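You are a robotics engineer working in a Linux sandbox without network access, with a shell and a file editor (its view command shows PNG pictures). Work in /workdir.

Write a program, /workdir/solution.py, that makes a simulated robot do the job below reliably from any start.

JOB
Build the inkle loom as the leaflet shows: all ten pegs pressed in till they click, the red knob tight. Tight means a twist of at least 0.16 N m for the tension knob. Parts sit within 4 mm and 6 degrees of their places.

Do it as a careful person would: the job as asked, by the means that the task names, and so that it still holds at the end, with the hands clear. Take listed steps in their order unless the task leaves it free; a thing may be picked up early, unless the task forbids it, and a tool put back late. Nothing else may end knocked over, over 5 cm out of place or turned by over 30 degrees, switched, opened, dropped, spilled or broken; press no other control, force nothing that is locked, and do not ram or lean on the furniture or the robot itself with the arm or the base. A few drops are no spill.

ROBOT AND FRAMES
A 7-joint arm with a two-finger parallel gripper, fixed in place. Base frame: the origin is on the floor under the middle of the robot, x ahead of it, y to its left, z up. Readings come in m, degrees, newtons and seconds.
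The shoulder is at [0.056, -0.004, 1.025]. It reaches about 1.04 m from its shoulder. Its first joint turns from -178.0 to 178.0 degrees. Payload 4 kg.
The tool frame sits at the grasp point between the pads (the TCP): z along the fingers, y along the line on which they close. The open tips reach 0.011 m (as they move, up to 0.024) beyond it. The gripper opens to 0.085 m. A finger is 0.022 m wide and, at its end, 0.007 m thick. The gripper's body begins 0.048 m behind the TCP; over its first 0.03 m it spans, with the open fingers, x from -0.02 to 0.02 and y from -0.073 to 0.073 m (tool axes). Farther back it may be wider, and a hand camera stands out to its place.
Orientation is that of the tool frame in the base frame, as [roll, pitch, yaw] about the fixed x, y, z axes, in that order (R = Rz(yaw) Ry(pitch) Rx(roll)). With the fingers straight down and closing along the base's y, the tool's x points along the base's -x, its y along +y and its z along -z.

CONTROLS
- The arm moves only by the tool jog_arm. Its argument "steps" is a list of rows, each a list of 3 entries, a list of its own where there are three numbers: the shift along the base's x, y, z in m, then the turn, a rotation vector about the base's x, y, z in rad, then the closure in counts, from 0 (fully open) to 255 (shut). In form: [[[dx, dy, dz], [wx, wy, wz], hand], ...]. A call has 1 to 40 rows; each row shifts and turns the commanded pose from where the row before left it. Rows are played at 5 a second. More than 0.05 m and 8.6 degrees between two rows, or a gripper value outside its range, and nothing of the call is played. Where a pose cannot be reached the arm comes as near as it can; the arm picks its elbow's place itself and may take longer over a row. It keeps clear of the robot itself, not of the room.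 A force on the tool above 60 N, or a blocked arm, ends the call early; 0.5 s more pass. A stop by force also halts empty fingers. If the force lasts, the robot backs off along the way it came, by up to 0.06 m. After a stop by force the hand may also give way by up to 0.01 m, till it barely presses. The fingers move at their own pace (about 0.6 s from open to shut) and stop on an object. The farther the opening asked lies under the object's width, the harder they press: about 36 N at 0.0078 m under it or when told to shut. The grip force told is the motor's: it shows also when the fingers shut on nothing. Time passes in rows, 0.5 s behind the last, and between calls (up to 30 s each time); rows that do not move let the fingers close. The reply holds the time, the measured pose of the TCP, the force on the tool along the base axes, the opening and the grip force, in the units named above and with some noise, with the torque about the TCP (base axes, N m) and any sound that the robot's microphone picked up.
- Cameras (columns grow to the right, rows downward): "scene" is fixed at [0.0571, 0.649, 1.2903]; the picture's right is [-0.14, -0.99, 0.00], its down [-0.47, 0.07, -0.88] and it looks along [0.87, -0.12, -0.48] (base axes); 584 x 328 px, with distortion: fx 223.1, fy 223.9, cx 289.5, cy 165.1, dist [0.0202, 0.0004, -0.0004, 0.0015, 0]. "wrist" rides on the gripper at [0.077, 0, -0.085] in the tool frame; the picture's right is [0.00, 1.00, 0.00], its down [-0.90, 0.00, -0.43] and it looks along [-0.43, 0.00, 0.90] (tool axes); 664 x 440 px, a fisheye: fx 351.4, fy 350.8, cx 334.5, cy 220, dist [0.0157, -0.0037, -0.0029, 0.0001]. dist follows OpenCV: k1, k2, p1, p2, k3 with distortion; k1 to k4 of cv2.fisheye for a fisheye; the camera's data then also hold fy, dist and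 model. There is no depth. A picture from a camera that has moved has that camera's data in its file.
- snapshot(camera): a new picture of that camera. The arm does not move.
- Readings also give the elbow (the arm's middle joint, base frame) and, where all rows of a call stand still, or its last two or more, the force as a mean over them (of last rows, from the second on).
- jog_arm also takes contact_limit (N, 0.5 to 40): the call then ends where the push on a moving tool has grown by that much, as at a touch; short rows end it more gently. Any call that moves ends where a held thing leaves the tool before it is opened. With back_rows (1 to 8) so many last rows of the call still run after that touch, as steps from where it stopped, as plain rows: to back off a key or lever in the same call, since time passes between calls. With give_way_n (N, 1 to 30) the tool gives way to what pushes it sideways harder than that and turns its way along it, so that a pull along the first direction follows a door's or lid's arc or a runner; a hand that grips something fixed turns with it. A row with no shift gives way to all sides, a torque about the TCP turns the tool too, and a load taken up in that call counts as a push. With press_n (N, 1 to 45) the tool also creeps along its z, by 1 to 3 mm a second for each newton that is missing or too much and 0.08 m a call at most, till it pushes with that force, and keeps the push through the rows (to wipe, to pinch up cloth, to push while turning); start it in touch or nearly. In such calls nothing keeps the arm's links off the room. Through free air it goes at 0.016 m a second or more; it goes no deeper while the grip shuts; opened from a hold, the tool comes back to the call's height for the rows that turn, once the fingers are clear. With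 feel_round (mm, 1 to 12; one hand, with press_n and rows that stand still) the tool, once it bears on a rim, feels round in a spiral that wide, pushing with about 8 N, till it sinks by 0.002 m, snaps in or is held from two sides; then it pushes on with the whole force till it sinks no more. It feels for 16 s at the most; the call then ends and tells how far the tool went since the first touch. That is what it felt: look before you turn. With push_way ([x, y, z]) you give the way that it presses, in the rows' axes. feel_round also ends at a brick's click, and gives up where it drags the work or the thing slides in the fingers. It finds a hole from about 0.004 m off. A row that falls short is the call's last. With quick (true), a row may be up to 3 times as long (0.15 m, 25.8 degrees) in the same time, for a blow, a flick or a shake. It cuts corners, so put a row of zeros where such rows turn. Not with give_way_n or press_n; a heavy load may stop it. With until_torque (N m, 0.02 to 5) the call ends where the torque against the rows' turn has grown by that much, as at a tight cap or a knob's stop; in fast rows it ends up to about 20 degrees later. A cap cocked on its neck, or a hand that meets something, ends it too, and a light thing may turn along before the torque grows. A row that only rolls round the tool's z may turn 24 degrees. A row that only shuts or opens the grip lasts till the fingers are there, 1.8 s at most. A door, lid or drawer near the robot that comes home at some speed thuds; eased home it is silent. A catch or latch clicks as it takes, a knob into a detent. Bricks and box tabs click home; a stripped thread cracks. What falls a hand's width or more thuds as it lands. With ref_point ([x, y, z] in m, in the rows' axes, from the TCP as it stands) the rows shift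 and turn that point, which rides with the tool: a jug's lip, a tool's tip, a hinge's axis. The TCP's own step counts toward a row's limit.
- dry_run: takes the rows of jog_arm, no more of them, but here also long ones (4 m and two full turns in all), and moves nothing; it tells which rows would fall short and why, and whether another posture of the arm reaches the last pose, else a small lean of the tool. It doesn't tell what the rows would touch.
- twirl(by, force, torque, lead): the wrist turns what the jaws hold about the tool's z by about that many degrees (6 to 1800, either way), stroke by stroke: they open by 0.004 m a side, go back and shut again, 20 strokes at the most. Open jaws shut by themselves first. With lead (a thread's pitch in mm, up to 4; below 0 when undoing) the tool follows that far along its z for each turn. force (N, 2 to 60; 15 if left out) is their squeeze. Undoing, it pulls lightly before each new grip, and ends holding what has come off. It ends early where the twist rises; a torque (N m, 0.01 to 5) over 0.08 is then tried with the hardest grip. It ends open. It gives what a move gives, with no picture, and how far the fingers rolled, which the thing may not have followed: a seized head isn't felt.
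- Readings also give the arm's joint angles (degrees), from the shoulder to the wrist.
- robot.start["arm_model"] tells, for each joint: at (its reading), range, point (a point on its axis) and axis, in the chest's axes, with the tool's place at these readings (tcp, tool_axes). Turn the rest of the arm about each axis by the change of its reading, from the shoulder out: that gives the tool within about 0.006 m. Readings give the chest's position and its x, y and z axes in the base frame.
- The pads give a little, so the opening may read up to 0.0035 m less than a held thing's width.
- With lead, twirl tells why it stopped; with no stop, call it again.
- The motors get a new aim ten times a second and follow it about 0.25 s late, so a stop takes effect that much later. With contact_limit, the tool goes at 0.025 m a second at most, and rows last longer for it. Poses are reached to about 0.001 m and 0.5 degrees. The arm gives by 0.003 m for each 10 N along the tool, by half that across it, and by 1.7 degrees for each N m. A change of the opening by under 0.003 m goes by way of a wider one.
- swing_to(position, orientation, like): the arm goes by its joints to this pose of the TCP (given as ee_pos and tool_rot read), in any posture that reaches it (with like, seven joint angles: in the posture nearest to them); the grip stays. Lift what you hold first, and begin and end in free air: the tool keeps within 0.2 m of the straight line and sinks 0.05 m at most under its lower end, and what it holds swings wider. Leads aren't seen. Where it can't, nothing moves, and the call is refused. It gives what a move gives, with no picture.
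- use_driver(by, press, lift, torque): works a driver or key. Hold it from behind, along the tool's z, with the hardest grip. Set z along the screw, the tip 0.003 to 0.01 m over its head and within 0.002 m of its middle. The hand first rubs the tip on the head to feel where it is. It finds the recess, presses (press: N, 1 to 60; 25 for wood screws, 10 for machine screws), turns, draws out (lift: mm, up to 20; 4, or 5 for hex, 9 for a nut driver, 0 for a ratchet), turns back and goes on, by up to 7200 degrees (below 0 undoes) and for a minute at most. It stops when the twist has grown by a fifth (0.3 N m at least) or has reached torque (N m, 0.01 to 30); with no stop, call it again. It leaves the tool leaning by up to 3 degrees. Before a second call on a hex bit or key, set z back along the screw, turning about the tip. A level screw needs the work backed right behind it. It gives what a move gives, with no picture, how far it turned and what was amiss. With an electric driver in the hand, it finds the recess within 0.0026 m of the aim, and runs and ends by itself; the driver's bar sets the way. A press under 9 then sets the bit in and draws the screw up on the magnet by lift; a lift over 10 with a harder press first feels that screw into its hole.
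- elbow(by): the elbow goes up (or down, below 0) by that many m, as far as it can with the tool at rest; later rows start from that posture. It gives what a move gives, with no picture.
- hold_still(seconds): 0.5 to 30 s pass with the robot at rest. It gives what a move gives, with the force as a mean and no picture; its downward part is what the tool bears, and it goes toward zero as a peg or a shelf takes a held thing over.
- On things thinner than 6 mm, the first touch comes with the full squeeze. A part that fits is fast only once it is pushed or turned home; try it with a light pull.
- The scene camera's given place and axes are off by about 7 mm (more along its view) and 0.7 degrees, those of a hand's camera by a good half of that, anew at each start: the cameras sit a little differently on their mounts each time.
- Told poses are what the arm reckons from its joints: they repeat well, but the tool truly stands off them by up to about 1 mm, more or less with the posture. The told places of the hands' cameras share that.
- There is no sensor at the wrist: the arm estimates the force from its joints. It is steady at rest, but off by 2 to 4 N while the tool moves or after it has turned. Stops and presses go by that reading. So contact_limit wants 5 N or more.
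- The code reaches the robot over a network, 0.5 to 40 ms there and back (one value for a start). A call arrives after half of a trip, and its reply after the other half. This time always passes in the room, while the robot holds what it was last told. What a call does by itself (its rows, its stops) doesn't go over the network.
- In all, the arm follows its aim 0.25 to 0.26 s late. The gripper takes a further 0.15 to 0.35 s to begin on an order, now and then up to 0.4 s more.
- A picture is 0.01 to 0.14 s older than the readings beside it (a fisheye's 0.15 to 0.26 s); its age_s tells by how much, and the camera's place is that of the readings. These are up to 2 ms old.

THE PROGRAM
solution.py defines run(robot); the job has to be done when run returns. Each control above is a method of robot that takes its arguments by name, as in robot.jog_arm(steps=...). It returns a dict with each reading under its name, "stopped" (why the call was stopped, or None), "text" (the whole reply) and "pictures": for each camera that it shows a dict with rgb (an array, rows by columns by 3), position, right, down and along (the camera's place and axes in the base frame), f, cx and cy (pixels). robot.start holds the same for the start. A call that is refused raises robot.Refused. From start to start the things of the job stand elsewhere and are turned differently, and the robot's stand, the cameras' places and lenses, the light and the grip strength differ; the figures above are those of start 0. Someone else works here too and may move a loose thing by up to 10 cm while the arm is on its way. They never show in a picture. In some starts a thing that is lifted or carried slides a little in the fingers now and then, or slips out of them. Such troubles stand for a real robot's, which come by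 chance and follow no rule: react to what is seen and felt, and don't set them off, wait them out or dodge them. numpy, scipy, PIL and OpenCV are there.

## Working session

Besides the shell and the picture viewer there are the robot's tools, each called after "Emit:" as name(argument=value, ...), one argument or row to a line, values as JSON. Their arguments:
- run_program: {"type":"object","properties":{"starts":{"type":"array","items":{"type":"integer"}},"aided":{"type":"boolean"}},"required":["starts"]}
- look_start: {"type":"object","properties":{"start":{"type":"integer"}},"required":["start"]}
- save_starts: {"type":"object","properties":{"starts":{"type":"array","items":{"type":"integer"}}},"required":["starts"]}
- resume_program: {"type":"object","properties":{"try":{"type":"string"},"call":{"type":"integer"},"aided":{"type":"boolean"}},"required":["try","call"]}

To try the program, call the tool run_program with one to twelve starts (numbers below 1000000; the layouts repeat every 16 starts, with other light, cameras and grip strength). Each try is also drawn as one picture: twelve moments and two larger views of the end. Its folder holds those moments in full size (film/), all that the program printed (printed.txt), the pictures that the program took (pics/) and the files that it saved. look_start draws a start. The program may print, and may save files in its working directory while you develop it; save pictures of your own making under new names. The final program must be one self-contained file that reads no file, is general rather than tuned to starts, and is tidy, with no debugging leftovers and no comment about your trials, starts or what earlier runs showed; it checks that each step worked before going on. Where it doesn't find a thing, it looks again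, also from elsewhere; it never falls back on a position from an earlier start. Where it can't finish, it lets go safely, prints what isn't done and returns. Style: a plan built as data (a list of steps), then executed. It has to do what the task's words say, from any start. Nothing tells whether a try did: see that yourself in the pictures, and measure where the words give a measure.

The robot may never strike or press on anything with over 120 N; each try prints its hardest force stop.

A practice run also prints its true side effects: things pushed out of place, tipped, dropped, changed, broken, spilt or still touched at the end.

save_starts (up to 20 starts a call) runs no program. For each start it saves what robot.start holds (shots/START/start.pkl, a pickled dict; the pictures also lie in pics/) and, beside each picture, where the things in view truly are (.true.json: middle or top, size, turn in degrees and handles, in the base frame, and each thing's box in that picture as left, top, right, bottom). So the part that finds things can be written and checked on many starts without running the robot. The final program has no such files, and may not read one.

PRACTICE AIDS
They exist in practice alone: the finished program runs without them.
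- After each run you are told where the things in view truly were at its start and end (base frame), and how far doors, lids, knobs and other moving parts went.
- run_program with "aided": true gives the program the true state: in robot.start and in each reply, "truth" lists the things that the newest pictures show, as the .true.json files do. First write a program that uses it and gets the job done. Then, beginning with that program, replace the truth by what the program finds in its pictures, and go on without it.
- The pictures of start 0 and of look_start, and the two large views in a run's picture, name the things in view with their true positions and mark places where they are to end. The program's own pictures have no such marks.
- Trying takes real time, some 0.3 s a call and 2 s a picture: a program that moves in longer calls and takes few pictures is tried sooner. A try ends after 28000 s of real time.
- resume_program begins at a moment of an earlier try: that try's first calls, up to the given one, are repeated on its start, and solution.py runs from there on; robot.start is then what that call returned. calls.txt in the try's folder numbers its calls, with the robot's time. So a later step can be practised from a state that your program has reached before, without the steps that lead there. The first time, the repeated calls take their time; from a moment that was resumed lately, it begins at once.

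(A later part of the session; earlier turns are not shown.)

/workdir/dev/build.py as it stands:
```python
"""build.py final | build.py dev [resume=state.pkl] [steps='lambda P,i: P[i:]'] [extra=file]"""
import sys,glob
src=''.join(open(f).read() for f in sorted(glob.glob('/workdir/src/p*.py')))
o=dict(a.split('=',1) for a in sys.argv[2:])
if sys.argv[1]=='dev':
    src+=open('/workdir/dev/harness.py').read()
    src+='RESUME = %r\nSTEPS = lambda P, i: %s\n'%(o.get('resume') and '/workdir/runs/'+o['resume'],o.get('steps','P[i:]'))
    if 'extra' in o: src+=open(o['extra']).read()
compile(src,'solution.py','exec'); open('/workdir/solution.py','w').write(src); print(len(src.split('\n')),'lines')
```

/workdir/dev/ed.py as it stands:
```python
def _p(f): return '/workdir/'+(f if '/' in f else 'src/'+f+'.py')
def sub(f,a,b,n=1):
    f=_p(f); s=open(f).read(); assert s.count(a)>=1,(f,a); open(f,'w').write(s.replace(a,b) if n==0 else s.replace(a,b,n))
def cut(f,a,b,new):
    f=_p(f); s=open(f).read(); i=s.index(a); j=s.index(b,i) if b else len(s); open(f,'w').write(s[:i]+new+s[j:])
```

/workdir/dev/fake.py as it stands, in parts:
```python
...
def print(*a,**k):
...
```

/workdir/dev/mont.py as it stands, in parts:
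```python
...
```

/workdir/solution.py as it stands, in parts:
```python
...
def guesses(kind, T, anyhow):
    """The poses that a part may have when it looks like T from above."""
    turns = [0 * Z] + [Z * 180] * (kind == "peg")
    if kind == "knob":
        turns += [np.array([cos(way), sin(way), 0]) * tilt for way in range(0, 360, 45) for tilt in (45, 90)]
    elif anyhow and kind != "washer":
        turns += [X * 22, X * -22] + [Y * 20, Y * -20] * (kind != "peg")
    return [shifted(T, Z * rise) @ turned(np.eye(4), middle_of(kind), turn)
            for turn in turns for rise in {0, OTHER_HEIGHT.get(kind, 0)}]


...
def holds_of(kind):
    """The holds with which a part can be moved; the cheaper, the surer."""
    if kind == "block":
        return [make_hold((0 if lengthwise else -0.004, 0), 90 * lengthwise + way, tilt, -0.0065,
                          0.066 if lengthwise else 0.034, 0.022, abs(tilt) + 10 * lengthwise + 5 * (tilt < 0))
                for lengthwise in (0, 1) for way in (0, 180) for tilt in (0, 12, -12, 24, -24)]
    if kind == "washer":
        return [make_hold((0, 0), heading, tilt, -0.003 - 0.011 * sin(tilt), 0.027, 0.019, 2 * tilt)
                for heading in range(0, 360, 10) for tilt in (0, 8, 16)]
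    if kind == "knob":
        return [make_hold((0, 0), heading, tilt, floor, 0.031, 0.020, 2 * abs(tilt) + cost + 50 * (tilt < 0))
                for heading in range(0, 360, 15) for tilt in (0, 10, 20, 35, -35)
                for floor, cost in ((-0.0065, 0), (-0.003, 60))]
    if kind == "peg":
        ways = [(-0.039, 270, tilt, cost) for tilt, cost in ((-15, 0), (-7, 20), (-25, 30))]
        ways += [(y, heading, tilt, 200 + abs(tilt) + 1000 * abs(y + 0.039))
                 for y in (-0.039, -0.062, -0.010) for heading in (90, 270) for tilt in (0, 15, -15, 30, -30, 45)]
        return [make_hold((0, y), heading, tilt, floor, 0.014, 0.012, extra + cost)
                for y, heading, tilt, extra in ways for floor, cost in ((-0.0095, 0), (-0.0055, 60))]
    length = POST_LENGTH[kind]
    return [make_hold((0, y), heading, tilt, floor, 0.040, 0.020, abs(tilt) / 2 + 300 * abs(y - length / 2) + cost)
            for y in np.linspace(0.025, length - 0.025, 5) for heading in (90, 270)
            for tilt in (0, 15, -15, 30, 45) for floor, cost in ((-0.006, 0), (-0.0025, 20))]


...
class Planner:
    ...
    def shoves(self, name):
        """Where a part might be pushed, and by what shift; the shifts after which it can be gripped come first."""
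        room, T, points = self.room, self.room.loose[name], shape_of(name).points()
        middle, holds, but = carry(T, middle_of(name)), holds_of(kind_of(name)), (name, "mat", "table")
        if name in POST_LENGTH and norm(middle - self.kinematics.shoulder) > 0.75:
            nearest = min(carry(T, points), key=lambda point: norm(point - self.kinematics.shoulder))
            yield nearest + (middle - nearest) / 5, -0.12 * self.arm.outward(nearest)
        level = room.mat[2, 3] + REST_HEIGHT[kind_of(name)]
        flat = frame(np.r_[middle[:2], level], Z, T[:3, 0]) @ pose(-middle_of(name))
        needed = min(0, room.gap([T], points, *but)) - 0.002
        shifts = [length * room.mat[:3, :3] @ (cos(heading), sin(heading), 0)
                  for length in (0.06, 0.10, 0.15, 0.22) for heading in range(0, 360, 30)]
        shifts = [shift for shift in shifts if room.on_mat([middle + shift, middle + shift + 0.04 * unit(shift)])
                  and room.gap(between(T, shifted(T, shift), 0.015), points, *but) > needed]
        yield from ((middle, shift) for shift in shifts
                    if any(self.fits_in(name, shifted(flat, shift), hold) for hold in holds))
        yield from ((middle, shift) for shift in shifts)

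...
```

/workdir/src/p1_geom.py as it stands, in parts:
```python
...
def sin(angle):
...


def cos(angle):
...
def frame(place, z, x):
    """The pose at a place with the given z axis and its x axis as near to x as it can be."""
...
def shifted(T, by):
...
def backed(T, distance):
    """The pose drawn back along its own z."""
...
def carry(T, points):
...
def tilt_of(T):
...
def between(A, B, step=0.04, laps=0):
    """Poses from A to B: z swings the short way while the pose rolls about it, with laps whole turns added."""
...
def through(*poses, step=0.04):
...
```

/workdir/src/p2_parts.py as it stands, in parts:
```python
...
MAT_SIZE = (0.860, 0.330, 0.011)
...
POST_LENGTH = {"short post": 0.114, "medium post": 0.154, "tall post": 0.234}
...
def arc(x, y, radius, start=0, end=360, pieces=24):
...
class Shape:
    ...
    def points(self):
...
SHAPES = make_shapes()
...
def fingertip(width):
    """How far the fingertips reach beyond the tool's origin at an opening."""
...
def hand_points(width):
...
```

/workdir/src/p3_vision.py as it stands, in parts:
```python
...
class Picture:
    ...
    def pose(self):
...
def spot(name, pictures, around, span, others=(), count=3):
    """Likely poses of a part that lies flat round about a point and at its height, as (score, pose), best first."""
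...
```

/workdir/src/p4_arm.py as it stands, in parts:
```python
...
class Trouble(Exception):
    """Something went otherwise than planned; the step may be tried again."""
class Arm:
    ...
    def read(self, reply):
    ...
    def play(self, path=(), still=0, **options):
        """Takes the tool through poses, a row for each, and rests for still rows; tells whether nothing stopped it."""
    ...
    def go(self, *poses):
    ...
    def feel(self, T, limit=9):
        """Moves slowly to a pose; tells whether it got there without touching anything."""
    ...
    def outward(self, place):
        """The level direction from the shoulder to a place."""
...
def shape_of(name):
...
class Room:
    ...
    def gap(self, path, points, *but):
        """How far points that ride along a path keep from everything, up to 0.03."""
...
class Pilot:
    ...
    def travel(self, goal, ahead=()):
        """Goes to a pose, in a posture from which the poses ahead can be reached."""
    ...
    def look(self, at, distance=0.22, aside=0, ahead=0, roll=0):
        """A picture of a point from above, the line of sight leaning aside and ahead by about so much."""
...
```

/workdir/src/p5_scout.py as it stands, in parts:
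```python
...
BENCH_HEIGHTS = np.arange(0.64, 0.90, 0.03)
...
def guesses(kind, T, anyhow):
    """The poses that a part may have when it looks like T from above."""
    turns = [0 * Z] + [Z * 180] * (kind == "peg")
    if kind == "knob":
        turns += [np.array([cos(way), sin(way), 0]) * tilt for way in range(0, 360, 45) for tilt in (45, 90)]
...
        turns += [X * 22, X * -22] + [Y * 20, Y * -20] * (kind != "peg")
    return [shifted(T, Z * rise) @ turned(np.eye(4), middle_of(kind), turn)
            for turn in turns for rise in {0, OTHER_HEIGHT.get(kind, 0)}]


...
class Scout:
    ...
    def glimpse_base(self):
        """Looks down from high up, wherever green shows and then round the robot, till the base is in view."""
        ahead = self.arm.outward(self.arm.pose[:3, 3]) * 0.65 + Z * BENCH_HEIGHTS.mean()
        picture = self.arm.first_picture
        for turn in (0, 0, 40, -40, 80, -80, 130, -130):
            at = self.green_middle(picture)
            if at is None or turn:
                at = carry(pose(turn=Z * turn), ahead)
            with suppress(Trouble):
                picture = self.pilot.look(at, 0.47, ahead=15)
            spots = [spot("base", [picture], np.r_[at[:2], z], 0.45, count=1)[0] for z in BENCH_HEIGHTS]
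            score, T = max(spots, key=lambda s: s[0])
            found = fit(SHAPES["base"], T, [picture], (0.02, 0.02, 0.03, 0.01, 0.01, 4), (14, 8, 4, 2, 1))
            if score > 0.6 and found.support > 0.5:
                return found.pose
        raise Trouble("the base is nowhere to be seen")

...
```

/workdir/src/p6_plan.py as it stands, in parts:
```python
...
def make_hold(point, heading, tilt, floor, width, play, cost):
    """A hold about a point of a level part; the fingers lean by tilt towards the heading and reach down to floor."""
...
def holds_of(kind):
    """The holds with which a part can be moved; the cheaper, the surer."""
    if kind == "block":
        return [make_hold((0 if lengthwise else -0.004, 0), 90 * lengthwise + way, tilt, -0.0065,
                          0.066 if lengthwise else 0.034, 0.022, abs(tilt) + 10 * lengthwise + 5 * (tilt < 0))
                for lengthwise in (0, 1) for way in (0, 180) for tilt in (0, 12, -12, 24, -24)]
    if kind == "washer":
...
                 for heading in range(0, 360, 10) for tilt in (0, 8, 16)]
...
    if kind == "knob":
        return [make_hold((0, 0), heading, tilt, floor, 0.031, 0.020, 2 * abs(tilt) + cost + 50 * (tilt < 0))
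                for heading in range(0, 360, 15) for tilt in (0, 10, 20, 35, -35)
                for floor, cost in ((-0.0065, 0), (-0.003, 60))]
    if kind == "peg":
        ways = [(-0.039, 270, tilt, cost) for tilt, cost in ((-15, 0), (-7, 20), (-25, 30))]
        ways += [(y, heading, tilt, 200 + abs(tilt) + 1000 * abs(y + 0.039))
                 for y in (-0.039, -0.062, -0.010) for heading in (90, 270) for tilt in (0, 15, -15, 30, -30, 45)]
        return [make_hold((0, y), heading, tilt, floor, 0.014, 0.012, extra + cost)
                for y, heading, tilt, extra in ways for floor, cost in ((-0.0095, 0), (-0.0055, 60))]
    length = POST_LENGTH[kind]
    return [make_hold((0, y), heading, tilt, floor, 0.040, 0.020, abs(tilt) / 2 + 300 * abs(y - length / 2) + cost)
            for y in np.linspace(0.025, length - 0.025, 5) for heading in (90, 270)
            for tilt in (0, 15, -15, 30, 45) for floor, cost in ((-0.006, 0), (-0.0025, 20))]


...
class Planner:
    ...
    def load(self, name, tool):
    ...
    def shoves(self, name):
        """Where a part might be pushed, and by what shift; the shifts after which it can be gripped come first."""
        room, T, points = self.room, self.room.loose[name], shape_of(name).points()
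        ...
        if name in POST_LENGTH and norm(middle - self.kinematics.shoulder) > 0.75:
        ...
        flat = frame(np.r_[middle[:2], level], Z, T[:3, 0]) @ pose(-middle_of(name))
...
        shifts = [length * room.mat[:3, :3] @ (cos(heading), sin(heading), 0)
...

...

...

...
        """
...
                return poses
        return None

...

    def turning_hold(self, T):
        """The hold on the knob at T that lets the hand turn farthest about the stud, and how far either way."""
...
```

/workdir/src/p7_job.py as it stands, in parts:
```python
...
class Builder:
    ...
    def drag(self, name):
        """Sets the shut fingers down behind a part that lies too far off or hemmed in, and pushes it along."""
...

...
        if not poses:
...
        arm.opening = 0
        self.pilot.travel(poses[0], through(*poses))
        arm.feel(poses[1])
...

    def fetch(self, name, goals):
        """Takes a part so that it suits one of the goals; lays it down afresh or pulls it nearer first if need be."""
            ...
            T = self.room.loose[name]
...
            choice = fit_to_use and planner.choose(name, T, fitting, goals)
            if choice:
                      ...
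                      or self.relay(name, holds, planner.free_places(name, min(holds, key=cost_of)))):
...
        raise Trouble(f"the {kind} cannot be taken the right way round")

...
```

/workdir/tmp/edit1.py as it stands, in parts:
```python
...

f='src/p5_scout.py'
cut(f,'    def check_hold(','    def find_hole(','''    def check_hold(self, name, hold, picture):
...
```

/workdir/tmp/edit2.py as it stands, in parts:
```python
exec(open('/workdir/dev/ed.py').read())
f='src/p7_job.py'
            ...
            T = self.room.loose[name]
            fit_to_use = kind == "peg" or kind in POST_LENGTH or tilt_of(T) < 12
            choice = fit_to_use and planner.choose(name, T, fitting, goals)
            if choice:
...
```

```bash
cd /workdir && cat > tmp/e.py <<'EOF'
exec(open('/workdir/dev/ed.py').read())
sub('p6_plan','''        return [make_hold((0, 0), heading, tilt, -0.003 - 0.011 * sin(tilt), 0.027, 0.019, 2 * tilt)
                for heading in range(0, 360, 10) for tilt in (0, 8, 16)]
''','''        level = [make_hold((0, 0), heading, tilt, -0.003 - 0.011 * sin(tilt), 0.027, 0.019, 2 * tilt)
                 for heading in range(0, 360, 10) for tilt in (0, 8, 16)]
        return level + [make_hold(arc(0, 0, out, heading)[0], heading + 90 - 90 * way, tilt * way, -0.0055, 0.027,
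                                  0.012, 40 + tilt + 5000 * out) for heading in range(0, 360, 15)
                        for tilt in (20, 32, 44) for way in (1, -1) for out in (0.007, 0.011)]
''')
sub('p6_plan','''    def turning_hold(self, T):''','''    def sweep_path(self):
        """Poses for the shut fingers that push the washer towards a free edge of the mat, till it tips; or None.

        Only their narrow side is square enough at the tip not to ride up on it.
        """
        room, T, hand = self.room, self.room.loose["washer"], hand_points(0)
        here, sweeps = carry(inv(room.mat), T[:3, 3]), []
        for edge, slant in itertools.product((-Y, X, -X), (0, 20, -20, 40, -40)):
            way = room.mat[:3, :3] @ carry(pose(turn=Z * slant), edge)
            length = (np.abs(edge) @ MAT_SIZE / 2 - edge @ here + 0.009) / cos(slant)
            if length > 0 and room.gap(between(T, shifted(T, way * (length + 0.015)), 0.01), SHAPES["washer"].points(),
                                       "washer", "mat", "table") > min(0.003, self.clearance("washer") - 0.002):
                sweeps.append((length + abs(slant) / 1000, way, length if length < 0.06 else min(length - 0.03, 0.06)))
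        floor = carry(T, SHAPES["washer"].edges[:, :3])[:, 2].min()
        for (_, way, length), hand_way in itertools.product(sorted(sweeps, key=lambda sweep: sweep[0]), (1, -1)):
            x = way * hand_way * np.sign(way @ self.arm.outward(T[:3, 3]) + 1e-9)
            hook = backed(frame(np.r_[T[:2, 3], floor + 0.003] - way * 0.029, -Z, x), fingertip(0))
            poses = [shifted(hook, by) for by in (Z * 0.06, 0 * Z, way * (length + 0.004), way * length + Z * 0.06)]
            if min(map(self.kinematics.ease, poses)) > 8 and room.gap(through(*poses, step=0.015), hand, "washer") > 0:
                return poses
        return None

    def clearance(self, name):
        """How far a loose part keeps from all but what it lies on."""
        return self.room.gap([self.room.loose[name]], shape_of(name).points(), name, "mat", "table")

    def turning_hold(self, T):''')
sub('p6_plan','needed = min(0, room.gap([T], points, *but)) - 0.002','needed = min(0, self.clearance(name)) - 0.002')
sub('p7_job','''    def fetch(self, name, goals):''','''    def sweep_washer(self):
        """A washer that lies flat gives no grip till it has been pushed off the mat's edge and leans there."""
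        arm, poses = self.arm, self.planner.sweep_path()
        if not poses:
            raise Trouble("the washer lies where it cannot be taken")
        arm.opening = 0
        self.pilot.travel(poses[0], through(*poses))
        arm.feel(poses[1])
        arm.play(still=6, press_n=3)
        end = poses[2].copy()
        end[2, 3] = arm.aim[2, 3]
        arm.play(between(arm.aim, end, 0.002), still=2, press_n=3)
        self.room.loose["washer"] = shifted(self.room.loose["washer"], (poses[2] - poses[1])[:3, 3])
        arm.go(shifted(arm.pose, (poses[3] - poses[2])[:3, 3]))

    def fetch(self, name, goals):''')
sub('p7_job','''            fit_to_use = kind == "peg" or kind in POST_LENGTH or tilt_of(T) < 12
''','''            fit_to_use = kind not in ("block", "knob") or tilt_of(T) < 12
''')
sub('p7_job','''                self.drag(name)
        raise Trouble(f"the {kind} cannot''','''                self.sweep_washer() if name == "washer" else self.drag(name)
        raise Trouble(f"the {kind} cannot''')
sub('p5_scout','''    elif anyhow and kind != "washer":
''','''    elif kind == "washer":
        turns += [np.array([cos(way), sin(way), 0]) * 32 for way in range(0, 360, 45)]
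    elif anyhow:
''')
sub('p5_scout','''            picture = self.pilot.look(at, 0.47, ahead=15)
            spots = [spot("base", [picture], np.r_[at[:2], z], 0.45, count=1)[0] for z in BENCH_HEIGHTS]
''','''            with suppress(Trouble):
                picture = self.pilot.look(at, 0.47, ahead=15)
            spots = [spot("base", [picture], np.r_[at[:2], z], 0.45, count=1)[0] for z in BENCH_HEIGHTS]
''')
EOF
python3 tmp/e.py; cat > tmp/w.py <<'EOF'
exec(open('/workdir/tmp/col.py').read().split("if __name__")[0])
import time
def pic(run,n,cam):
    j=json.load(open('/workdir/runs/%s/pics/%03d_wrist.json'%(run,n))); j['rgb']=cv2.imread('/workdir/runs/%s/pics/%03d_wrist.png'%(run,n))[...,::-1]
    return j
j=pic('043_start122',81,None); print({k:v for k,v in j.items() if k!='rgb'})
EOF
python3 tmp/w.py
```

```text
{'position': [0.7871, 0.369, 0.9713], 'right': [0.7045, -0.7097, -0.0004], 'down': [-0.6757, -0.6709, 0.3054], 'along': [-0.217, -0.2149, -0.9522], 'f': 351.4, 'cx': 334.5, 'cy': 220.0, 'fy': 350.8, 'dist': [0.0157, -0.0037, -0.0029, 0.0001], 'model': 'fisheye', 'age_s': 0.234}
```

```bash
cd /workdir && cat > tmp/e.py <<'EOF'
exec(open('/workdir/dev/ed.py').read())
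sub('p6_plan','''floor = carry(T, SHAPES["washer"].edges[:, :3])[:, 2].min()''','''floor = max(room.mat[2, 3], carry(T, SHAPES["washer"].edges[:, :3])[:, 2].min())''')
EOF
python3 tmp/e.py; python3 dev/build.py dev resume=035_start87/state_100.pkl 'steps=P[2:3]'
```

```text
1883 lines
```

Emit:
resume_program(
  try="035_start87",
  call=100,
  aided=true,
)

```text
start 87: the program ran to its end; ended at 259 s after 56 calls; force stops 0; side effects: none; picture: runs/049_start87/film.png
truly, at the start (base frame, m): short post middle [0.719, 0.026, 0.758], turned -45.0 degrees; tall post middle [0.864, -0.034, 0.758], turned -45.0 degrees; medium post middle [0.784, -0.01, 0.758], turned -45.0 degrees; tension block middle [0.442, 0.237, 0.762], turned 73.0 degrees; brass washer middle [0.534, 0.166, 0.76], turned -45.0 degrees; warp peg middle [0.258, 0.457, 0.763], turned -45.0 degrees; warp peg middle [0.288, 0.427, 0.763], turned -45.0 degrees; warp peg middle [0.318, 0.397, 0.763], turned -45.0 degrees; warp peg middle [0.347, 0.367, 0.763], turned -45.0 degrees; warp peg middle [0.377, 0.338, 0.763], turned -45.0 degrees; warp peg middle [0.35, 0.548, 0.763], turned -45.0 degrees; warp peg middle [0.38, 0.519, 0.763], turned -45.0 degrees; warp peg middle [0.41, 0.489, 0.763], turned -45.0 degrees; warp peg middle [0.439, 0.459, 0.763], turned -45.0 degrees; warp peg middle [0.469, 0.43, 0.763], turned -45.0 degrees; tension knob middle [0.511, 0.084, 0.754], turned 110.0 degrees
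truly, at the end (base frame, m): short post middle [0.719, 0.026, 0.758], turned -45.0 degrees; tall post middle [0.864, -0.034, 0.758], turned -45.0 degrees; medium post middle [0.784, -0.01, 0.758], turned -45.0 degrees; tension block middle [0.658, 0.24, 0.796], turned -45.0 degrees; brass washer middle [0.679, 0.262, 0.808], turned 52.0 degrees; warp peg middle [0.258, 0.456, 0.763], turned -45.0 degrees; warp peg middle [0.288, 0.427, 0.763], turned -45.0 degrees; warp peg middle [0.318, 0.397, 0.763], turned -45.0 degrees; warp peg middle [0.347, 0.367, 0.763], turned -45.0 degrees; warp peg middle [0.377, 0.338, 0.763], turned -45.0 degrees; warp peg middle [0.35, 0.548, 0.763], turned -45.0 degrees; warp peg middle [0.38, 0.519, 0.763], turned -45.0 degrees; warp peg middle [0.41, 0.489, 0.763], turned -45.0 degrees; warp peg middle [0.439, 0.459, 0.763], turned -45.0 degrees; warp peg middle [0.469, 0.43, 0.763], turned -45.0 degrees; tension knob middle [0.511, 0.084, 0.754], turned 109.0 degrees
The loom is built.
END t 259.3 calls 156 pics 11 cpu 31
```

```bash
cd /workdir && R=$(ls -d runs/* | tail -1); grep -v "^    pic\|try_route" $R/log.txt | cut -c1-170 | head -60
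```

```text
    c101 t147.9  init<<module> n1  [210.2 543.6 844.9] F [ 0.1 -2.  -0.3] w56.1 q [ 18  42 -15  85  12  54 -16]   
STEP 2 put the washer on the stud call 101 t 147.9 cpu 0
  recognise#112 washer [1, 2] 1 of 1 cpu 2.5
       [-42.2 -99.7 -32.7]  err [ 0.9 -0.1 -0.6] yaw -0.0/-31 tilt 0.0/0
    c109 t167.2  feel<sweep_washer n15 {'contact_limit': 9} [207.8 573.8 777.4] F [-2.1  1.5  1.8] w0.0 q [  9  56 -36  81  36  55  -8]   
    c110 t168.9  sweep_washer<fetch n6 {'press_n': 3} [207.8 573.8 775.4] F [-1.7  2.1  1.5] w0.0 q [  9  56 -35  81  36  55  -8]   
    c111 t176.3  sweep_washer<fetch n34 {'press_n': 3} [208.7 511.4 774.9] F [-2.3  3.   3.6] w0.0 q [  4  50 -35  95  37  47 -10]   
    c112 t177.2  sweep_washer<fetch n2  [208.3 513.9 833.4] F [-0.8  0.9 -0.4] w0.0 q [  3  45 -38  92  32  54  -7]   
  recognise#227 washer [3, 4] 1 of 1 cpu 2.5
       [ -42.2 -160.6  -33. ] sup 1.00 err [ 0.9 -0.1 -0.9] yaw 0.4/-23 tilt 8.8/0
    c120 t197.2  feel<sweep_washer n16 {'contact_limit': 9} [207.9 513.2 777.1] F [1.7 0.4 1.5] w0.0 q [  2  52 -41  94  43  50 -15]   
    c121 t198.9  sweep_washer<fetch n6 {'press_n': 3} [207.8 513.  774.8] F [1.2 0.3 1.4] w0.0 q [  2  53 -41  94  43  50 -15]   
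    c122 t203.6  sweep_washer<fetch n21 {'press_n': 3} [208.4 475.7 774.8] F [0.8 2.7 3.4] w0.0 q [ -1  50 -40 102  44  46 -16]   
    c123 t204.6  sweep_washer<fetch n2  [207.7 479.6 834.1] F [2.1 1.6 0.2] w0.0 q [ -3  44 -44  98  38  53 -12]   
  recognise#306 washer [5, 6] 1 of 1 cpu 1.8
       [ -42.  -195.1  -32.7]  err [ 1.  -0.7 -0.6] yaw 0.0/-23 tilt 0.0/0
    c131 t225.6  feel<sweep_washer n16 {'contact_limit': 9} [208.1 478.8 776.5] F [-0.8  0.4  0. ] w0.0 q [  1  48 -37 101  39  45 -13]   
    c132 t227.3  sweep_washer<fetch n6 {'press_n': 3} [208.  479.1 774.9] F [-0.2 -0.2  2.3] w0.0 q [  1  48 -36 101  40  44 -13]   
    c133 t231.6  sweep_washer<fetch n19 {'press_n': 3} [208.7 446.3 774.8] F [-0.9  2.7  3. ] w0.0 q [ -1  46 -36 107  40  41 -14]   
    c134 t232.6  sweep_washer<fetch n2  [208.3 449.2 834.4] F [ 0.4  0.1 -0.1] w0.0 q [ -4  40 -41 104  34  49  -9]   
  recognise#385 washer [7, 8] 1 of 1 cpu 1.8
       [ -42.2 -223.9  -37.6] sup 0.90 err [ 0.8  0.2 -0.5] yaw -4.8/-25 tilt 32.6/29
  pick washer tilt 32 w 0.027 cost 107
  fit#389 confirm washer [7, 8, 9] sup 0.81 n233 moved [ 0.   0.3 -0.4] [-0.8  0.4  0. ] err [ 0.9  0.5 -0.9] yaw -4.6/-25 tilt 31.7/29
  fit#390 confirm washer [9] sup 0.81 n80 moved [0.1 0.4 0.2] [-0.  0.  0.] err [ 0.9  0.9 -0.6] yaw -4.6/-25 tilt 31.7/29
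    c144 t246.2  reach<pick n2  [208.  415.4 788.2] F [ 0.1  0.1 -0.5] w39.6 q [  5  38 -23 112  24  34   2]   
    c145 t247.9  feel<reach n6 {'contact_limit': 9} [208.  415.4 766. ] F [ 0.3 -0.7 -0.8] w39.6 q [  6  41 -21 113  26  31   0]   
    c146 t249.0  grip<pick n1  [208.  415.4 766. ] F [-0.  -0.4 -0.8] w26.0 q [  6  41 -20 113  26  31   0]   
    c147 t250.1  pick<pick n2  [208.  415.9 826.6] F [-0.  -0.1  0.1] w26.0 q [  3  34 -25 110  21  40   4]   
  fit#392 refit washer [10] sup 0.90 n58 moved [-0.   0.4  0.1] [-0.6  0.5 -0. ] err [ 0.7  0.2 -1.2] yaw 75.1/53 tilt 0.7/3
  fit#393 refit base [10] sup 0.99 n154 moved [-0.4  0.7 -0.2] [ 0.  -0.  -0.1] at [249.9 645.5 783.9] yaw -45.13
    c151 t254.8  lower<set_washer n1  [291.  666.2 842.2] F [-1.8  0.7  2.2] w26.0 q [ 29  66 -24  45  52  84  67]   
    c152 t256.1  feel<lower n4 {'contact_limit': 9} [290.6 666.5 833. ] F [ 1.1 -0.5  1.7] w26.0 q [ 29  66 -23  46  53  83  66]   
    c153 t257.6  grip<release n1  [290.6 666.6 832.9] F [ 1.7  0.6 -1.8] w38.7 q [ 29  66 -23  46  52  83  66]   
    c154 t258.5  release<set_washer n2  [255.9 675.6 890.1] F [ 0.7 -0.1 -3.1] w38.7 q [ 33  64 -24  40  51  90  69]   
  fit#395 refit base [11] sup 0.92 n316 moved [ 0.1 -0.2 -0.3] [ 0.  -0.1  0.1] at [250.1 645.3 783.8] yaw -45.07
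  fit#396 check_seat washer [11] sup 0.94 n34 moved [-1.1  0.4 -0.9] [-0.2 -1.1  0. ] err [ 0.1  0.2 -2.1] yaw -45.1/52 tilt 1.1/0
The loom is built.
END t 259.3 calls 156 pics 11 cpu 31
MARK call 156
```

```bash
cd /workdir && cp -r src tmp/src_bak_049; grep -n "" runs/042_start104/log.txt | grep -v ":    pic" | awk -F: '$1<260' | grep -A200 "STEP 7" | grep -v "recognise#.*peg\|try_route<travel" | cut -c1-175 | head -90
```

```text
53:STEP 7 stand the short post in its mortise call 36 t 43.9 cpu 21
54:    c37 t59.9  armrun<try_route n5  [581.6 598.1 891.5] F [-4.7 -0.7  0.4] w85.1 q [ 28  64  55  52 -35  54  10]   
56:    c40 t62.9  armrun<try_route n5  [637.7 538.  891.2] F [-4.5 -0.8  0.4] w85.1 q [ -2  58  30  52 -55  60  31]   
58:  recognise#442 short post [13, 14] 1 of 1 cpu 1.8
59:       [335.3  44.1 -27.5]  err [-0.7 -0.4 -2. ] yaw 50.3/50 tilt 0.0/0
60:  pick short post tilt 45 w 0.04 cost 0
61:    c43 t68.3  armrun<try_route n6  [532.8 579.5 823. ] F [-4.  -2.  -0.1] w59.9 q [ 49  77  75  77 -57  36 -24]   
63:  fit#446 confirm short post [13, 14, 15] sup 0.95 n722 moved [ 0.1 -0.1  0.2] [ 0.9 -0.3  0.1] err [-0.6 -0.5 -1.8] yaw 50.4/50 tilt 0.9/0
64:  fit#447 confirm short post [15] sup 0.94 n216 moved [ 0.4 -0.3 -0. ] [ 0. -0. -0.] err [-0.2 -0.8 -1.8] yaw 50.4/50 tilt 0.0/0
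65:    c46 t70.0  armrun<reach n2  [566.6 582.7 789.3] F [-4.7 -2.3  0.6] w60.5 q [ 44  81  73  72 -58  34 -26]   
66:    c47 t71.7  feel<reach n6 {'contact_limit': 9} [582.2 583.6 774.2] F [-0.8  1.2 -0.9] w60.5 q [ 41  82  72  69 -58  34 -26]   
67:    c48 t73.3  grip<pick n1  [582.2 583.6 774.1] F [-0.4  1.2 -0.9] w40.0 q [ 41  82  72  69 -58  34 -26]   
68:    c49 t74.2  armrun<pick n2  [581.7 583.2 833.1] F [ 0.4  0.8 -1.1] w40.0 q [ 42  78  75  69 -56  38 -24]   
69:    c50 t77.8  armrun<try_route n15  [293.6 558.  972.4] F [3.5 2.7 0. ] w40.0 q [ 69  39  79 112 -82  46 -55]   
70:    c51 t79.3  armrun<try_route n5  [215.9 550.8 972.3] F [5.3 3.4 0.9] w47.9 q [ 74  32  77 121 -90  47 -65]   
71:    c52 t81.4  armrun<try_route n5  [216.  550.8 972.3] F [5.6 3.5 0.9] w0.0 q [ 74  32  77 121 -90  47 -65]   
72:DROP short post row 17 of 22 from [-83.    6.4 188.8]  [(array([ -8.1, 119.4, -25.5]), -14, 1)]
73:TROUBLE c53 p16 forced drop
74:stand the short post in its mortise: forced drop
75:    c54 t82.9  grip<release n1  [216.  550.8 972.3] F [5.7 3.4 1. ] w59.6 q [ 74  32  77 121 -90  47 -65]   
76:    c55 t83.8  armrun<release n2  [ 208.3  505.3 1024.6] F [4.7 2.8 0.4] w59.6 q [ 89  22  92 123 -75  44 -74]   
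77:    c56 t88.2  armrun<try_route n19  [ 284.   514.8 1054.2] F [-0.2  2.1  0.1] w85.1 q [ 65  21  66  97 -32  52  28]   
79:  fit#449 refit base [17] sup 1.00 n550 moved [-0.5  0.7  0.2] [-0.  -0.   0.1] at [298.5 545.3 783.6] yaw -44.81
81:  fit#451 refit base [18] sup 1.00 n451 moved [ 0.1 -0.1  0.1] [-0.  0.  0.] at [298.6 545.2 783.6] yaw -44.81
82:  fit#452 check_seat short post [18] sup 0.56 n116 moved [-0.2  0.1 -0. ] [1.1 0.6 0.1] err [-127.3 -100.3   56.6] yaw -44.3/-59 tilt 91.1/1
83:    c61 t92.5  armrun<try_route n7  [208.3 458.6 945.3] F [1.8 0.1 2.4] w85.1 q [  2  26  17 130 -87  62 146]   
85:  fit#454 refit base [19] sup 1.00 n450 moved [0.8 0.9 0.3] [ 0.  -0.  -0.1] at [299.5 546.1 783.8] yaw -44.96
86:  fit#455 check_seat short post [19] sup 0.32 n215 moved [ 0.3 -0.1 -0.1] [ 0.4  0.  -0.4] err [-125.5  -98.5   56.6] yaw -44.9/-59 tilt 90.4/1
87:    c64 t95.2  armrun<try_route n5  [ 244.   547.7 1079.4] F [2.3 0.  0.7] w85.1 q [ 10  19  16 105 -72  62 107]   
88:    c65 t106.8 swing_to swing<change_posture n0 {'like': [66.73271768946447, 18.59617729292234, 3.7041570068199995e-15, 104.40844313210951, 68.29563058417685, 56.6141706875
89:    c66 t108.4  armrun<try_route n5  [ 77.2 490.  945.6] F [-0.   0.4  0.5] w85.1 q [  74   26   -1  129   86   54 -146]   
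91:  fit#457 refit base [20] sup 0.96 n522 moved [ 1.5 -1.2  0.4] [ 0.  -0.   0.1] at [300.9 544.9 783.9] yaw -44.90
92:  fit#458 check_seat short post [20] sup 0.27 n213 moved [ 0.8 -0.5  0.1] [-0.4  0.2 -0.2] err [-123.7  -99.3   56.9] yaw -44.7/-59 tilt 89.6/1
93:TROUBLE c68 p20 the short post does not sit in its place
94:    c69 t111.6  armrun<try_route n6  [-11.5 418.8 980.6] F [ 2.   1.3 -0.8] w85.1 q [ 49   1  -9 124  11  34 -42]   
96:    c72 t114.5  armrun<try_route n5  [171.2 403.4 978.3] F [2.  0.8 0.6] w85.1 q [ 29   1  15 127 -27  33  35]   
98:    c75 t117.5  armrun<try_route n5  [334.5 398.3 978. ] F [ 0.8  1.6 -0.2] w85.1 q [ 17  11  23 116 -32  35  36]   
100:    c78 t119.6  armrun<try_route n4  [495.  398.7 978.4] F [0.6 1.1 0.1] w85.1 q [  7  26  29  95 -37  44  35]   
102:    c81 t121.8  armrun<try_route n5  [658.2 399.4 977.6] F [ 0.7  2.4 -0.4] w85.1 q [ -4  44  32  64 -40  57  26]   
104:  recognise#510 tall post [21, 22, 23, 24, 25] 1 of 1 cpu 2.3
105:       [ 449.  -110.2  -31.4] sup 0.99 err [-0.1  0.6 -3.3] yaw 155.7/156 tilt 8.3/8
106:  recognise#557 medium post [21, 22, 23, 24, 25] 1 of 1 cpu 2.0
107:       [ 221.1 -139.3  -27.5]  err [-1.   0.2 -1.5] yaw -10.3/-11 tilt 0.0/0
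108:  recognise#604 short post [21, 22, 23, 24, 25] 1 of 1 cpu 2.0
109:       [-11.5 118.6 -26.3]  err [-1.4 -0.5 -0.3] yaw -58.5/-59 tilt 0.0/1
110:  recognise#619 block [21, 22, 23, 24, 25] 1 of 1 cpu 1.8
111:       [-107.9 -176.5  -21.4]  err [-0.7 -0.5  0.4] yaw 9.1/9 tilt 0.0/0
112:  recognise#634 washer [21, 22, 23, 24, 25] 1 of 1 cpu 0.4
113:       [   7.9 -150.   -24.8]  err [-1.3 -0.3 -0.9] yaw 0.0/-45 tilt 0.0/0
114:  recognise#705 knob [21, 22, 23, 24, 25] 1 of 1 cpu 1.6
115:       [232.2   1.2 -28.1]  err [-0.7  1.3 -3.1] yaw 0.0/-171 tilt 0.0/0
117:       [-307.3 -139.8  -19.7]  err [ 0.3 -0.6  1. ] yaw -44.7/-45 tilt 0.0/90
118:       [-349.4 -140.   -21.6] sup 0.97 err [-0.1 -1.5 -0.9] yaw -46.0/-45 tilt 5.4/90
119:       [-223.8 -139.6  -20.6]  err [-0.4 -1.   0.2] yaw -44.7/-45 tilt 0.0/90
120:       [-390.6 -140.2  -19.6]  err [ 0.4 -1.2  1.1] yaw -45.7/-45 tilt 0.0/90
121:       [-307.4  -10.   -20. ]  err [-0.1 -0.9  0.7] yaw -44.5/-45 tilt 0.0/90
122:       [-265.6 -139.7  -20.4]  err [-0.5 -0.4  0.4] yaw -44.9/-45 tilt 0.0/90
123:       [-348.9  -10.3  -19. ]  err [ 0.2 -2.   1.7] yaw -44.3/-45 tilt 0.0/90
124:       [-390.5  -10.3  -19. ]  err [ 0.3 -1.3  1.7] yaw -43.8/-45 tilt 0.0/90
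125:       [-265.8   -9.9  -20.6]  err [-0.9 -0.7  0.2] yaw -44.8/-45 tilt 0.0/90
126:       [-224.    -9.9  -20.9]  err [-1.5 -0.7 -0.1] yaw -44.7/-45 tilt 0.0/90
127:    c84 t140.0  armrun<try_route n13  [230.7 626.6 884.6] F [0.7 1.  0.2] w85.1 q [ 69  43  47 105 -30  11  14]   
129:    c87 t142.5  armrun<try_route n5  [316.1 617.9 893.1] F [1.7 2.  0.5] w85.1 q [ 17  40  12  88 -49  41  45]   
131:  recognise#891 short post [26, 27] 1 of 1 cpu 1.6
132:       [-10.7 118.3 -26.5]  err [-0.5 -0.7 -0.6] yaw -58.7/-59 tilt 0.0/1
133:  pick short post tilt 30 w 0.04 cost 15
134:    c90 t148.1  armrun<try_route n3  [279.2 618.6 837.2] F [-0.3  0.8  0.6] w60.5 q [ 26  40   9 101 -48  15  55]   
136:  fit#895 confirm short post [26, 27, 28] sup 0.98 n702 moved [ 0.1  0.  -0.2] [-0.6  0.8  0.1] err [-0.4 -0.7 -0.7] yaw -58.7/-59 tilt 1.0/1
137:  fit#896 confirm short post [28] sup 0.98 n198 moved [ 0.2 -0.1 -0. ] [-0.   0.   0.1] err [-0.2 -0.8 -0.8] yaw -58.6/-59 tilt 0.0/1
138:    c93 t149.8  armrun<reach n2  [285.5 641.9 795.4] F [2.4 1.4 1. ] w60.5 q [ 23  46   4  97 -50  11  58]   
139:    c94 t151.5  feel<reach n6 {'contact_limit': 9} [287.7 652.7 775.9] F [-1.2  0.4 -1.3] w60.5 q [ 22  49   2  95 -50   9  58]   
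140:    c95 t153.1  grip<pick n1  [287.6 652.6 775.9] F [-1.3  0.4 -1.1] w40.0 q [ 22  49   2  95 -50   9  58]   
141:    c96 t154.0  armrun<pick n2  [287.4 652.  836.1] F [-1.7  0.4 -2.1] w40.0 q [ 29  43  14  94 -48  19  53]   
142:    c97 t157.4  armrun<try_route n10  [427.  359.5 825.9] F [ 0.4  0.3 -1. ] w40.0 q [-24  51  -6  78 -21  70 134]   
144:  fit#898 refit short post [29] sup 0.79 n132 moved [ 0.3  0.2 -1.6] [-0.   0.   0.3] err [-0.1  1.3 -1.3] yaw 15.1/15 tilt 0.2/1
145:    c100 t159.6  armrun<lay_down n1  [427.4 358.3 809.2] F [-6.6 -8.8 38. ] w40.3 q [-25  53  -8  79 -21  67 136]   
146:    c101 t160.7  feel<lay_down n4 {'contact_limit': 9} [428.6 358.3 809.4] F [ 0.1 -1.5  4.2] w40.3 q [-26  53  -8  79 -21  67 137]  stopped in row 3: the force on the too
147:    c102 t162.2  grip<release n1  [428.6 358.3 809.3] F [ 0.1 -0.3  0.8] w60.5 q [-25  53  -8  79 -21  67 137]   
148:    c103 t163.3  armrun<release n2  [458.6 339.1 869. ] F [-0.3 -0.1 -0.4] w60.5 q [-28  50  -8  72 -19  78 135]   
149:    c104 t166.8  armrun<try_route n15  [366.7 374.6 923.6] F [-4.3 -0.2 -0.9] w85.1 q [ 60  28  61 120 -11  23   1]   
151:    c107 t169.6  armrun<try_route n5  [420.8 312.  923.3] F [-1.7 -0.6  0.6] w85.1 q [-13  20  16 118 -54  37  61]   
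153:  recognise#1027 short post [30, 31] 0 of 1 cpu 4.4
154:  recognise#1248 short post [30, 31] 0 of 1 cpu 7.7
155:    c110 t186.6  armrun<try_route n14  [-96.5 411.6 979.9] F [-0.8  0.4  0.1] w85.1 q [ 35   4 -27 121  -8  34  39]   
157:    c113 t190.0  armrun<try_route n7  [ 52.8 415.1 978.3] F [-2.1 -0.4 -0.2] w85.1 q [ 34   0 -20 127  26  33 -34]   
159:    c116 t192.3  armrun<try_route n5  [225.  431.1 977.9] F [-2.1  0.1 -2.1] w85.1 q [ 22   7  -8 119  26  33 -32]   
161:    c119 t194.7  armrun<try_route n5  [392.2 443.2 977.8] F [-2.   0.7 -0.3] w85.1 q [  9  19  -1 103  21  35 -23]   
163:    c122 t197.7  armrun<try_route n5  [562.1 452.3 979.2] F [-1.8 -0.4  0. ] w85.1 q [ -2  35   0  77  15  44 -14]   
165:  recognise#1301 tall post [32, 33, 34, 35, 36] 1 of 1 cpu 2.8
166:       [ 448.5 -110.8  -30.8] sup 0.98 err [-1.3  0.7 -2.6] yaw 155.7/156 tilt 8.5/8
```

```bash
cd /workdir && P=runs/042_start104/pics; ls $P/*wrist.png | sed -n '25p;30p;31p' ; python3 dev/mont.py tmp/a.png 3 0.64 $(ls $P/*wrist.png | sed -n '25p;30p;31p')
```

```text
runs/042_start104/pics/098_wrist.png
runs/042_start104/pics/1024_wrist.png
runs/042_start104/pics/1027_wrist.png
```

View /workdir/tmp/a.png

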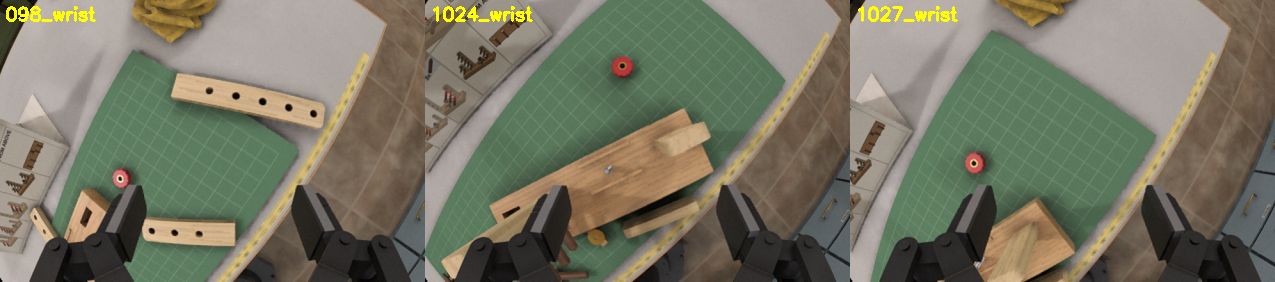

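```bash
cd /workdir && P=runs/042_start104/pics; python3 dev/mont.py tmp/a.png 3 0.64 $(ls -v $P/*wrist.png | sed -n '25p;30p;31p;35p;40,44p')
```

```text
(no output)
```

View /workdir/tmp/a.png

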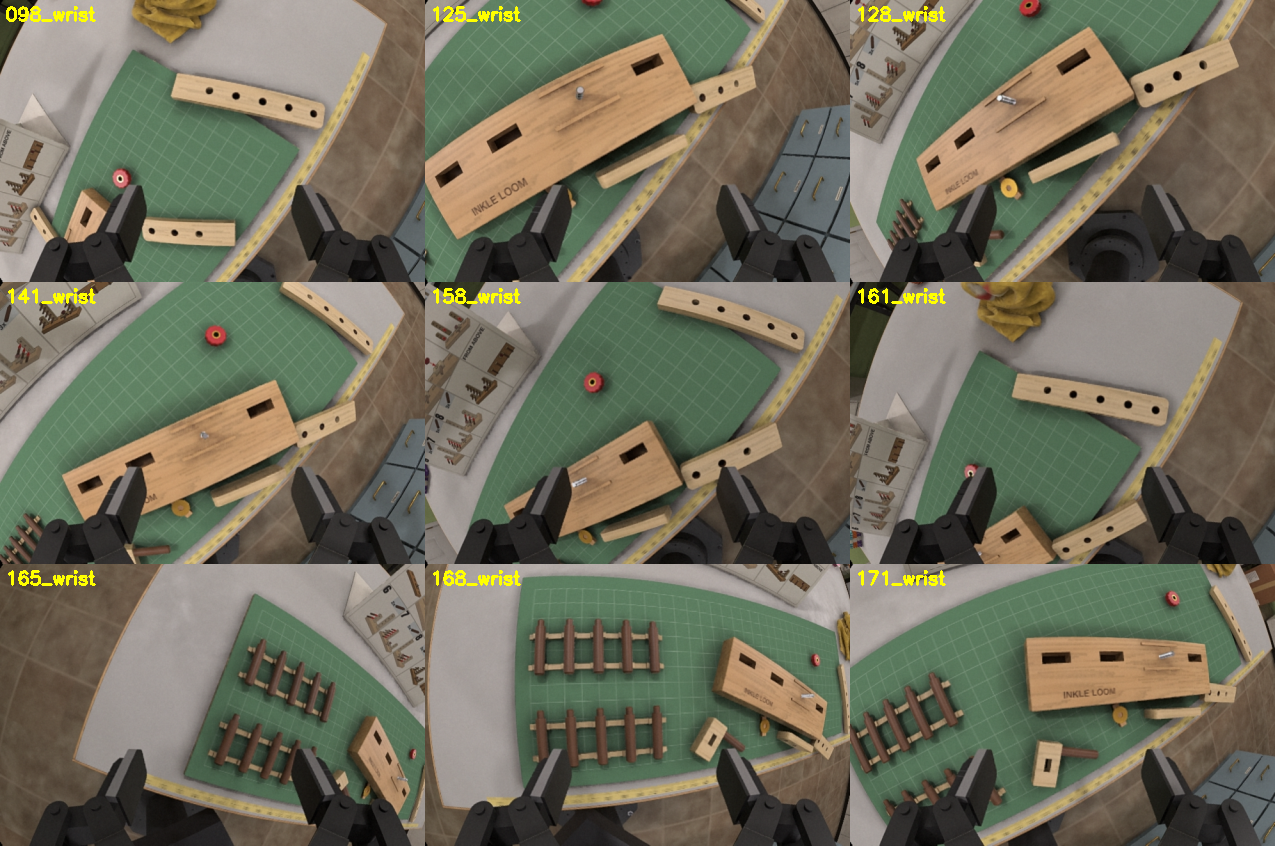

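```bash
cd /workdir && L=runs/042_start110/log.txt; n=$(grep -n "did not get round the peg" $L | head -1 | cut -d: -f1); sed -n "$((n-14)),$((n+1))p" $L | cut -c1-190; p=$(sed -n "${n}p" $L | sed 's/.* p\([0-9]*\) .*/\1/'); python3 dev/mont.py tmp/a.png 3 0.64 $(ls -v runs/042_start110/pics/*wrist.png | sed -n "$((p-1)),$((p+1))p")
```

```text
    REFUSED swing_to it found no way there; nothing moved
    REFUSED swing_to it found no way there; nothing moved
    REFUSED swing_to it found no way there; nothing moved
    REFUSED swing_to it found no way there; nothing moved
    REFUSED swing_to it found no way there; nothing moved
    c814 t1228.0  armrun<try_route n7  [ 10.7 479.6 840.1] F [ 0.3  3.  -0.6] w26.7 q [  77   68   69   73  -45  103 -146]   
    pic 179 off [ 0.1 -0.2  0.3] 0.24
  fit#4299 confirm peg [177, 178, 179] sup 0.91 n413 moved [ 0.1 -0.2  0.1] [-0.5  0.   0. ] err [ 0.3  0.3 -0.4] yaw -45.4/135 tilt 0.5/90
  fit#4300 confirm peg [179] sup 0.95 n136 moved [ 0.1 -0.1  0. ] [-0. -0.  0.] err [ 0.4  0.1 -0.4] yaw -45.4/135 tilt 0.0/90
    c817 t1229.8  armrun<reach n2  [  9.9 455.7 798.4] F [-0.4  0.4 -3.8] w26.7 q [  79   70   68   81  -47   97 -143]   
    c818 t1231.6  feel<reach n6 {'contact_limit': 9} [ 10.3 444.6 779.7] F [1.2 1.9 0.5] w26.7 q [  80   71   67   84  -48   94 -142]   
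    c819 t1232.7  grip<pick n1  [ 10.  444.7 779.9] F [-0.3  2.2  0.3] w22.0 q [  80   70   67   84  -48   94 -142]   
    c820 t1233.9  grip<release n1  [ 10.  444.7 779.9] F [-0.7  2.9 -0. ] w25.6 q [  80   70   67   84  -48   94 -142]   
    c821 t1235.0  armrun<release n2  [ 10.2 479.6 840.9] F [-0.5  0.5 -0.6] w26.0 q [  77   67   69   74  -45  103 -146]   
TROUBLE c821 p179 the fingers did not get round the peg
press peg 2 into the medium post: the fingers did not get round the peg
```

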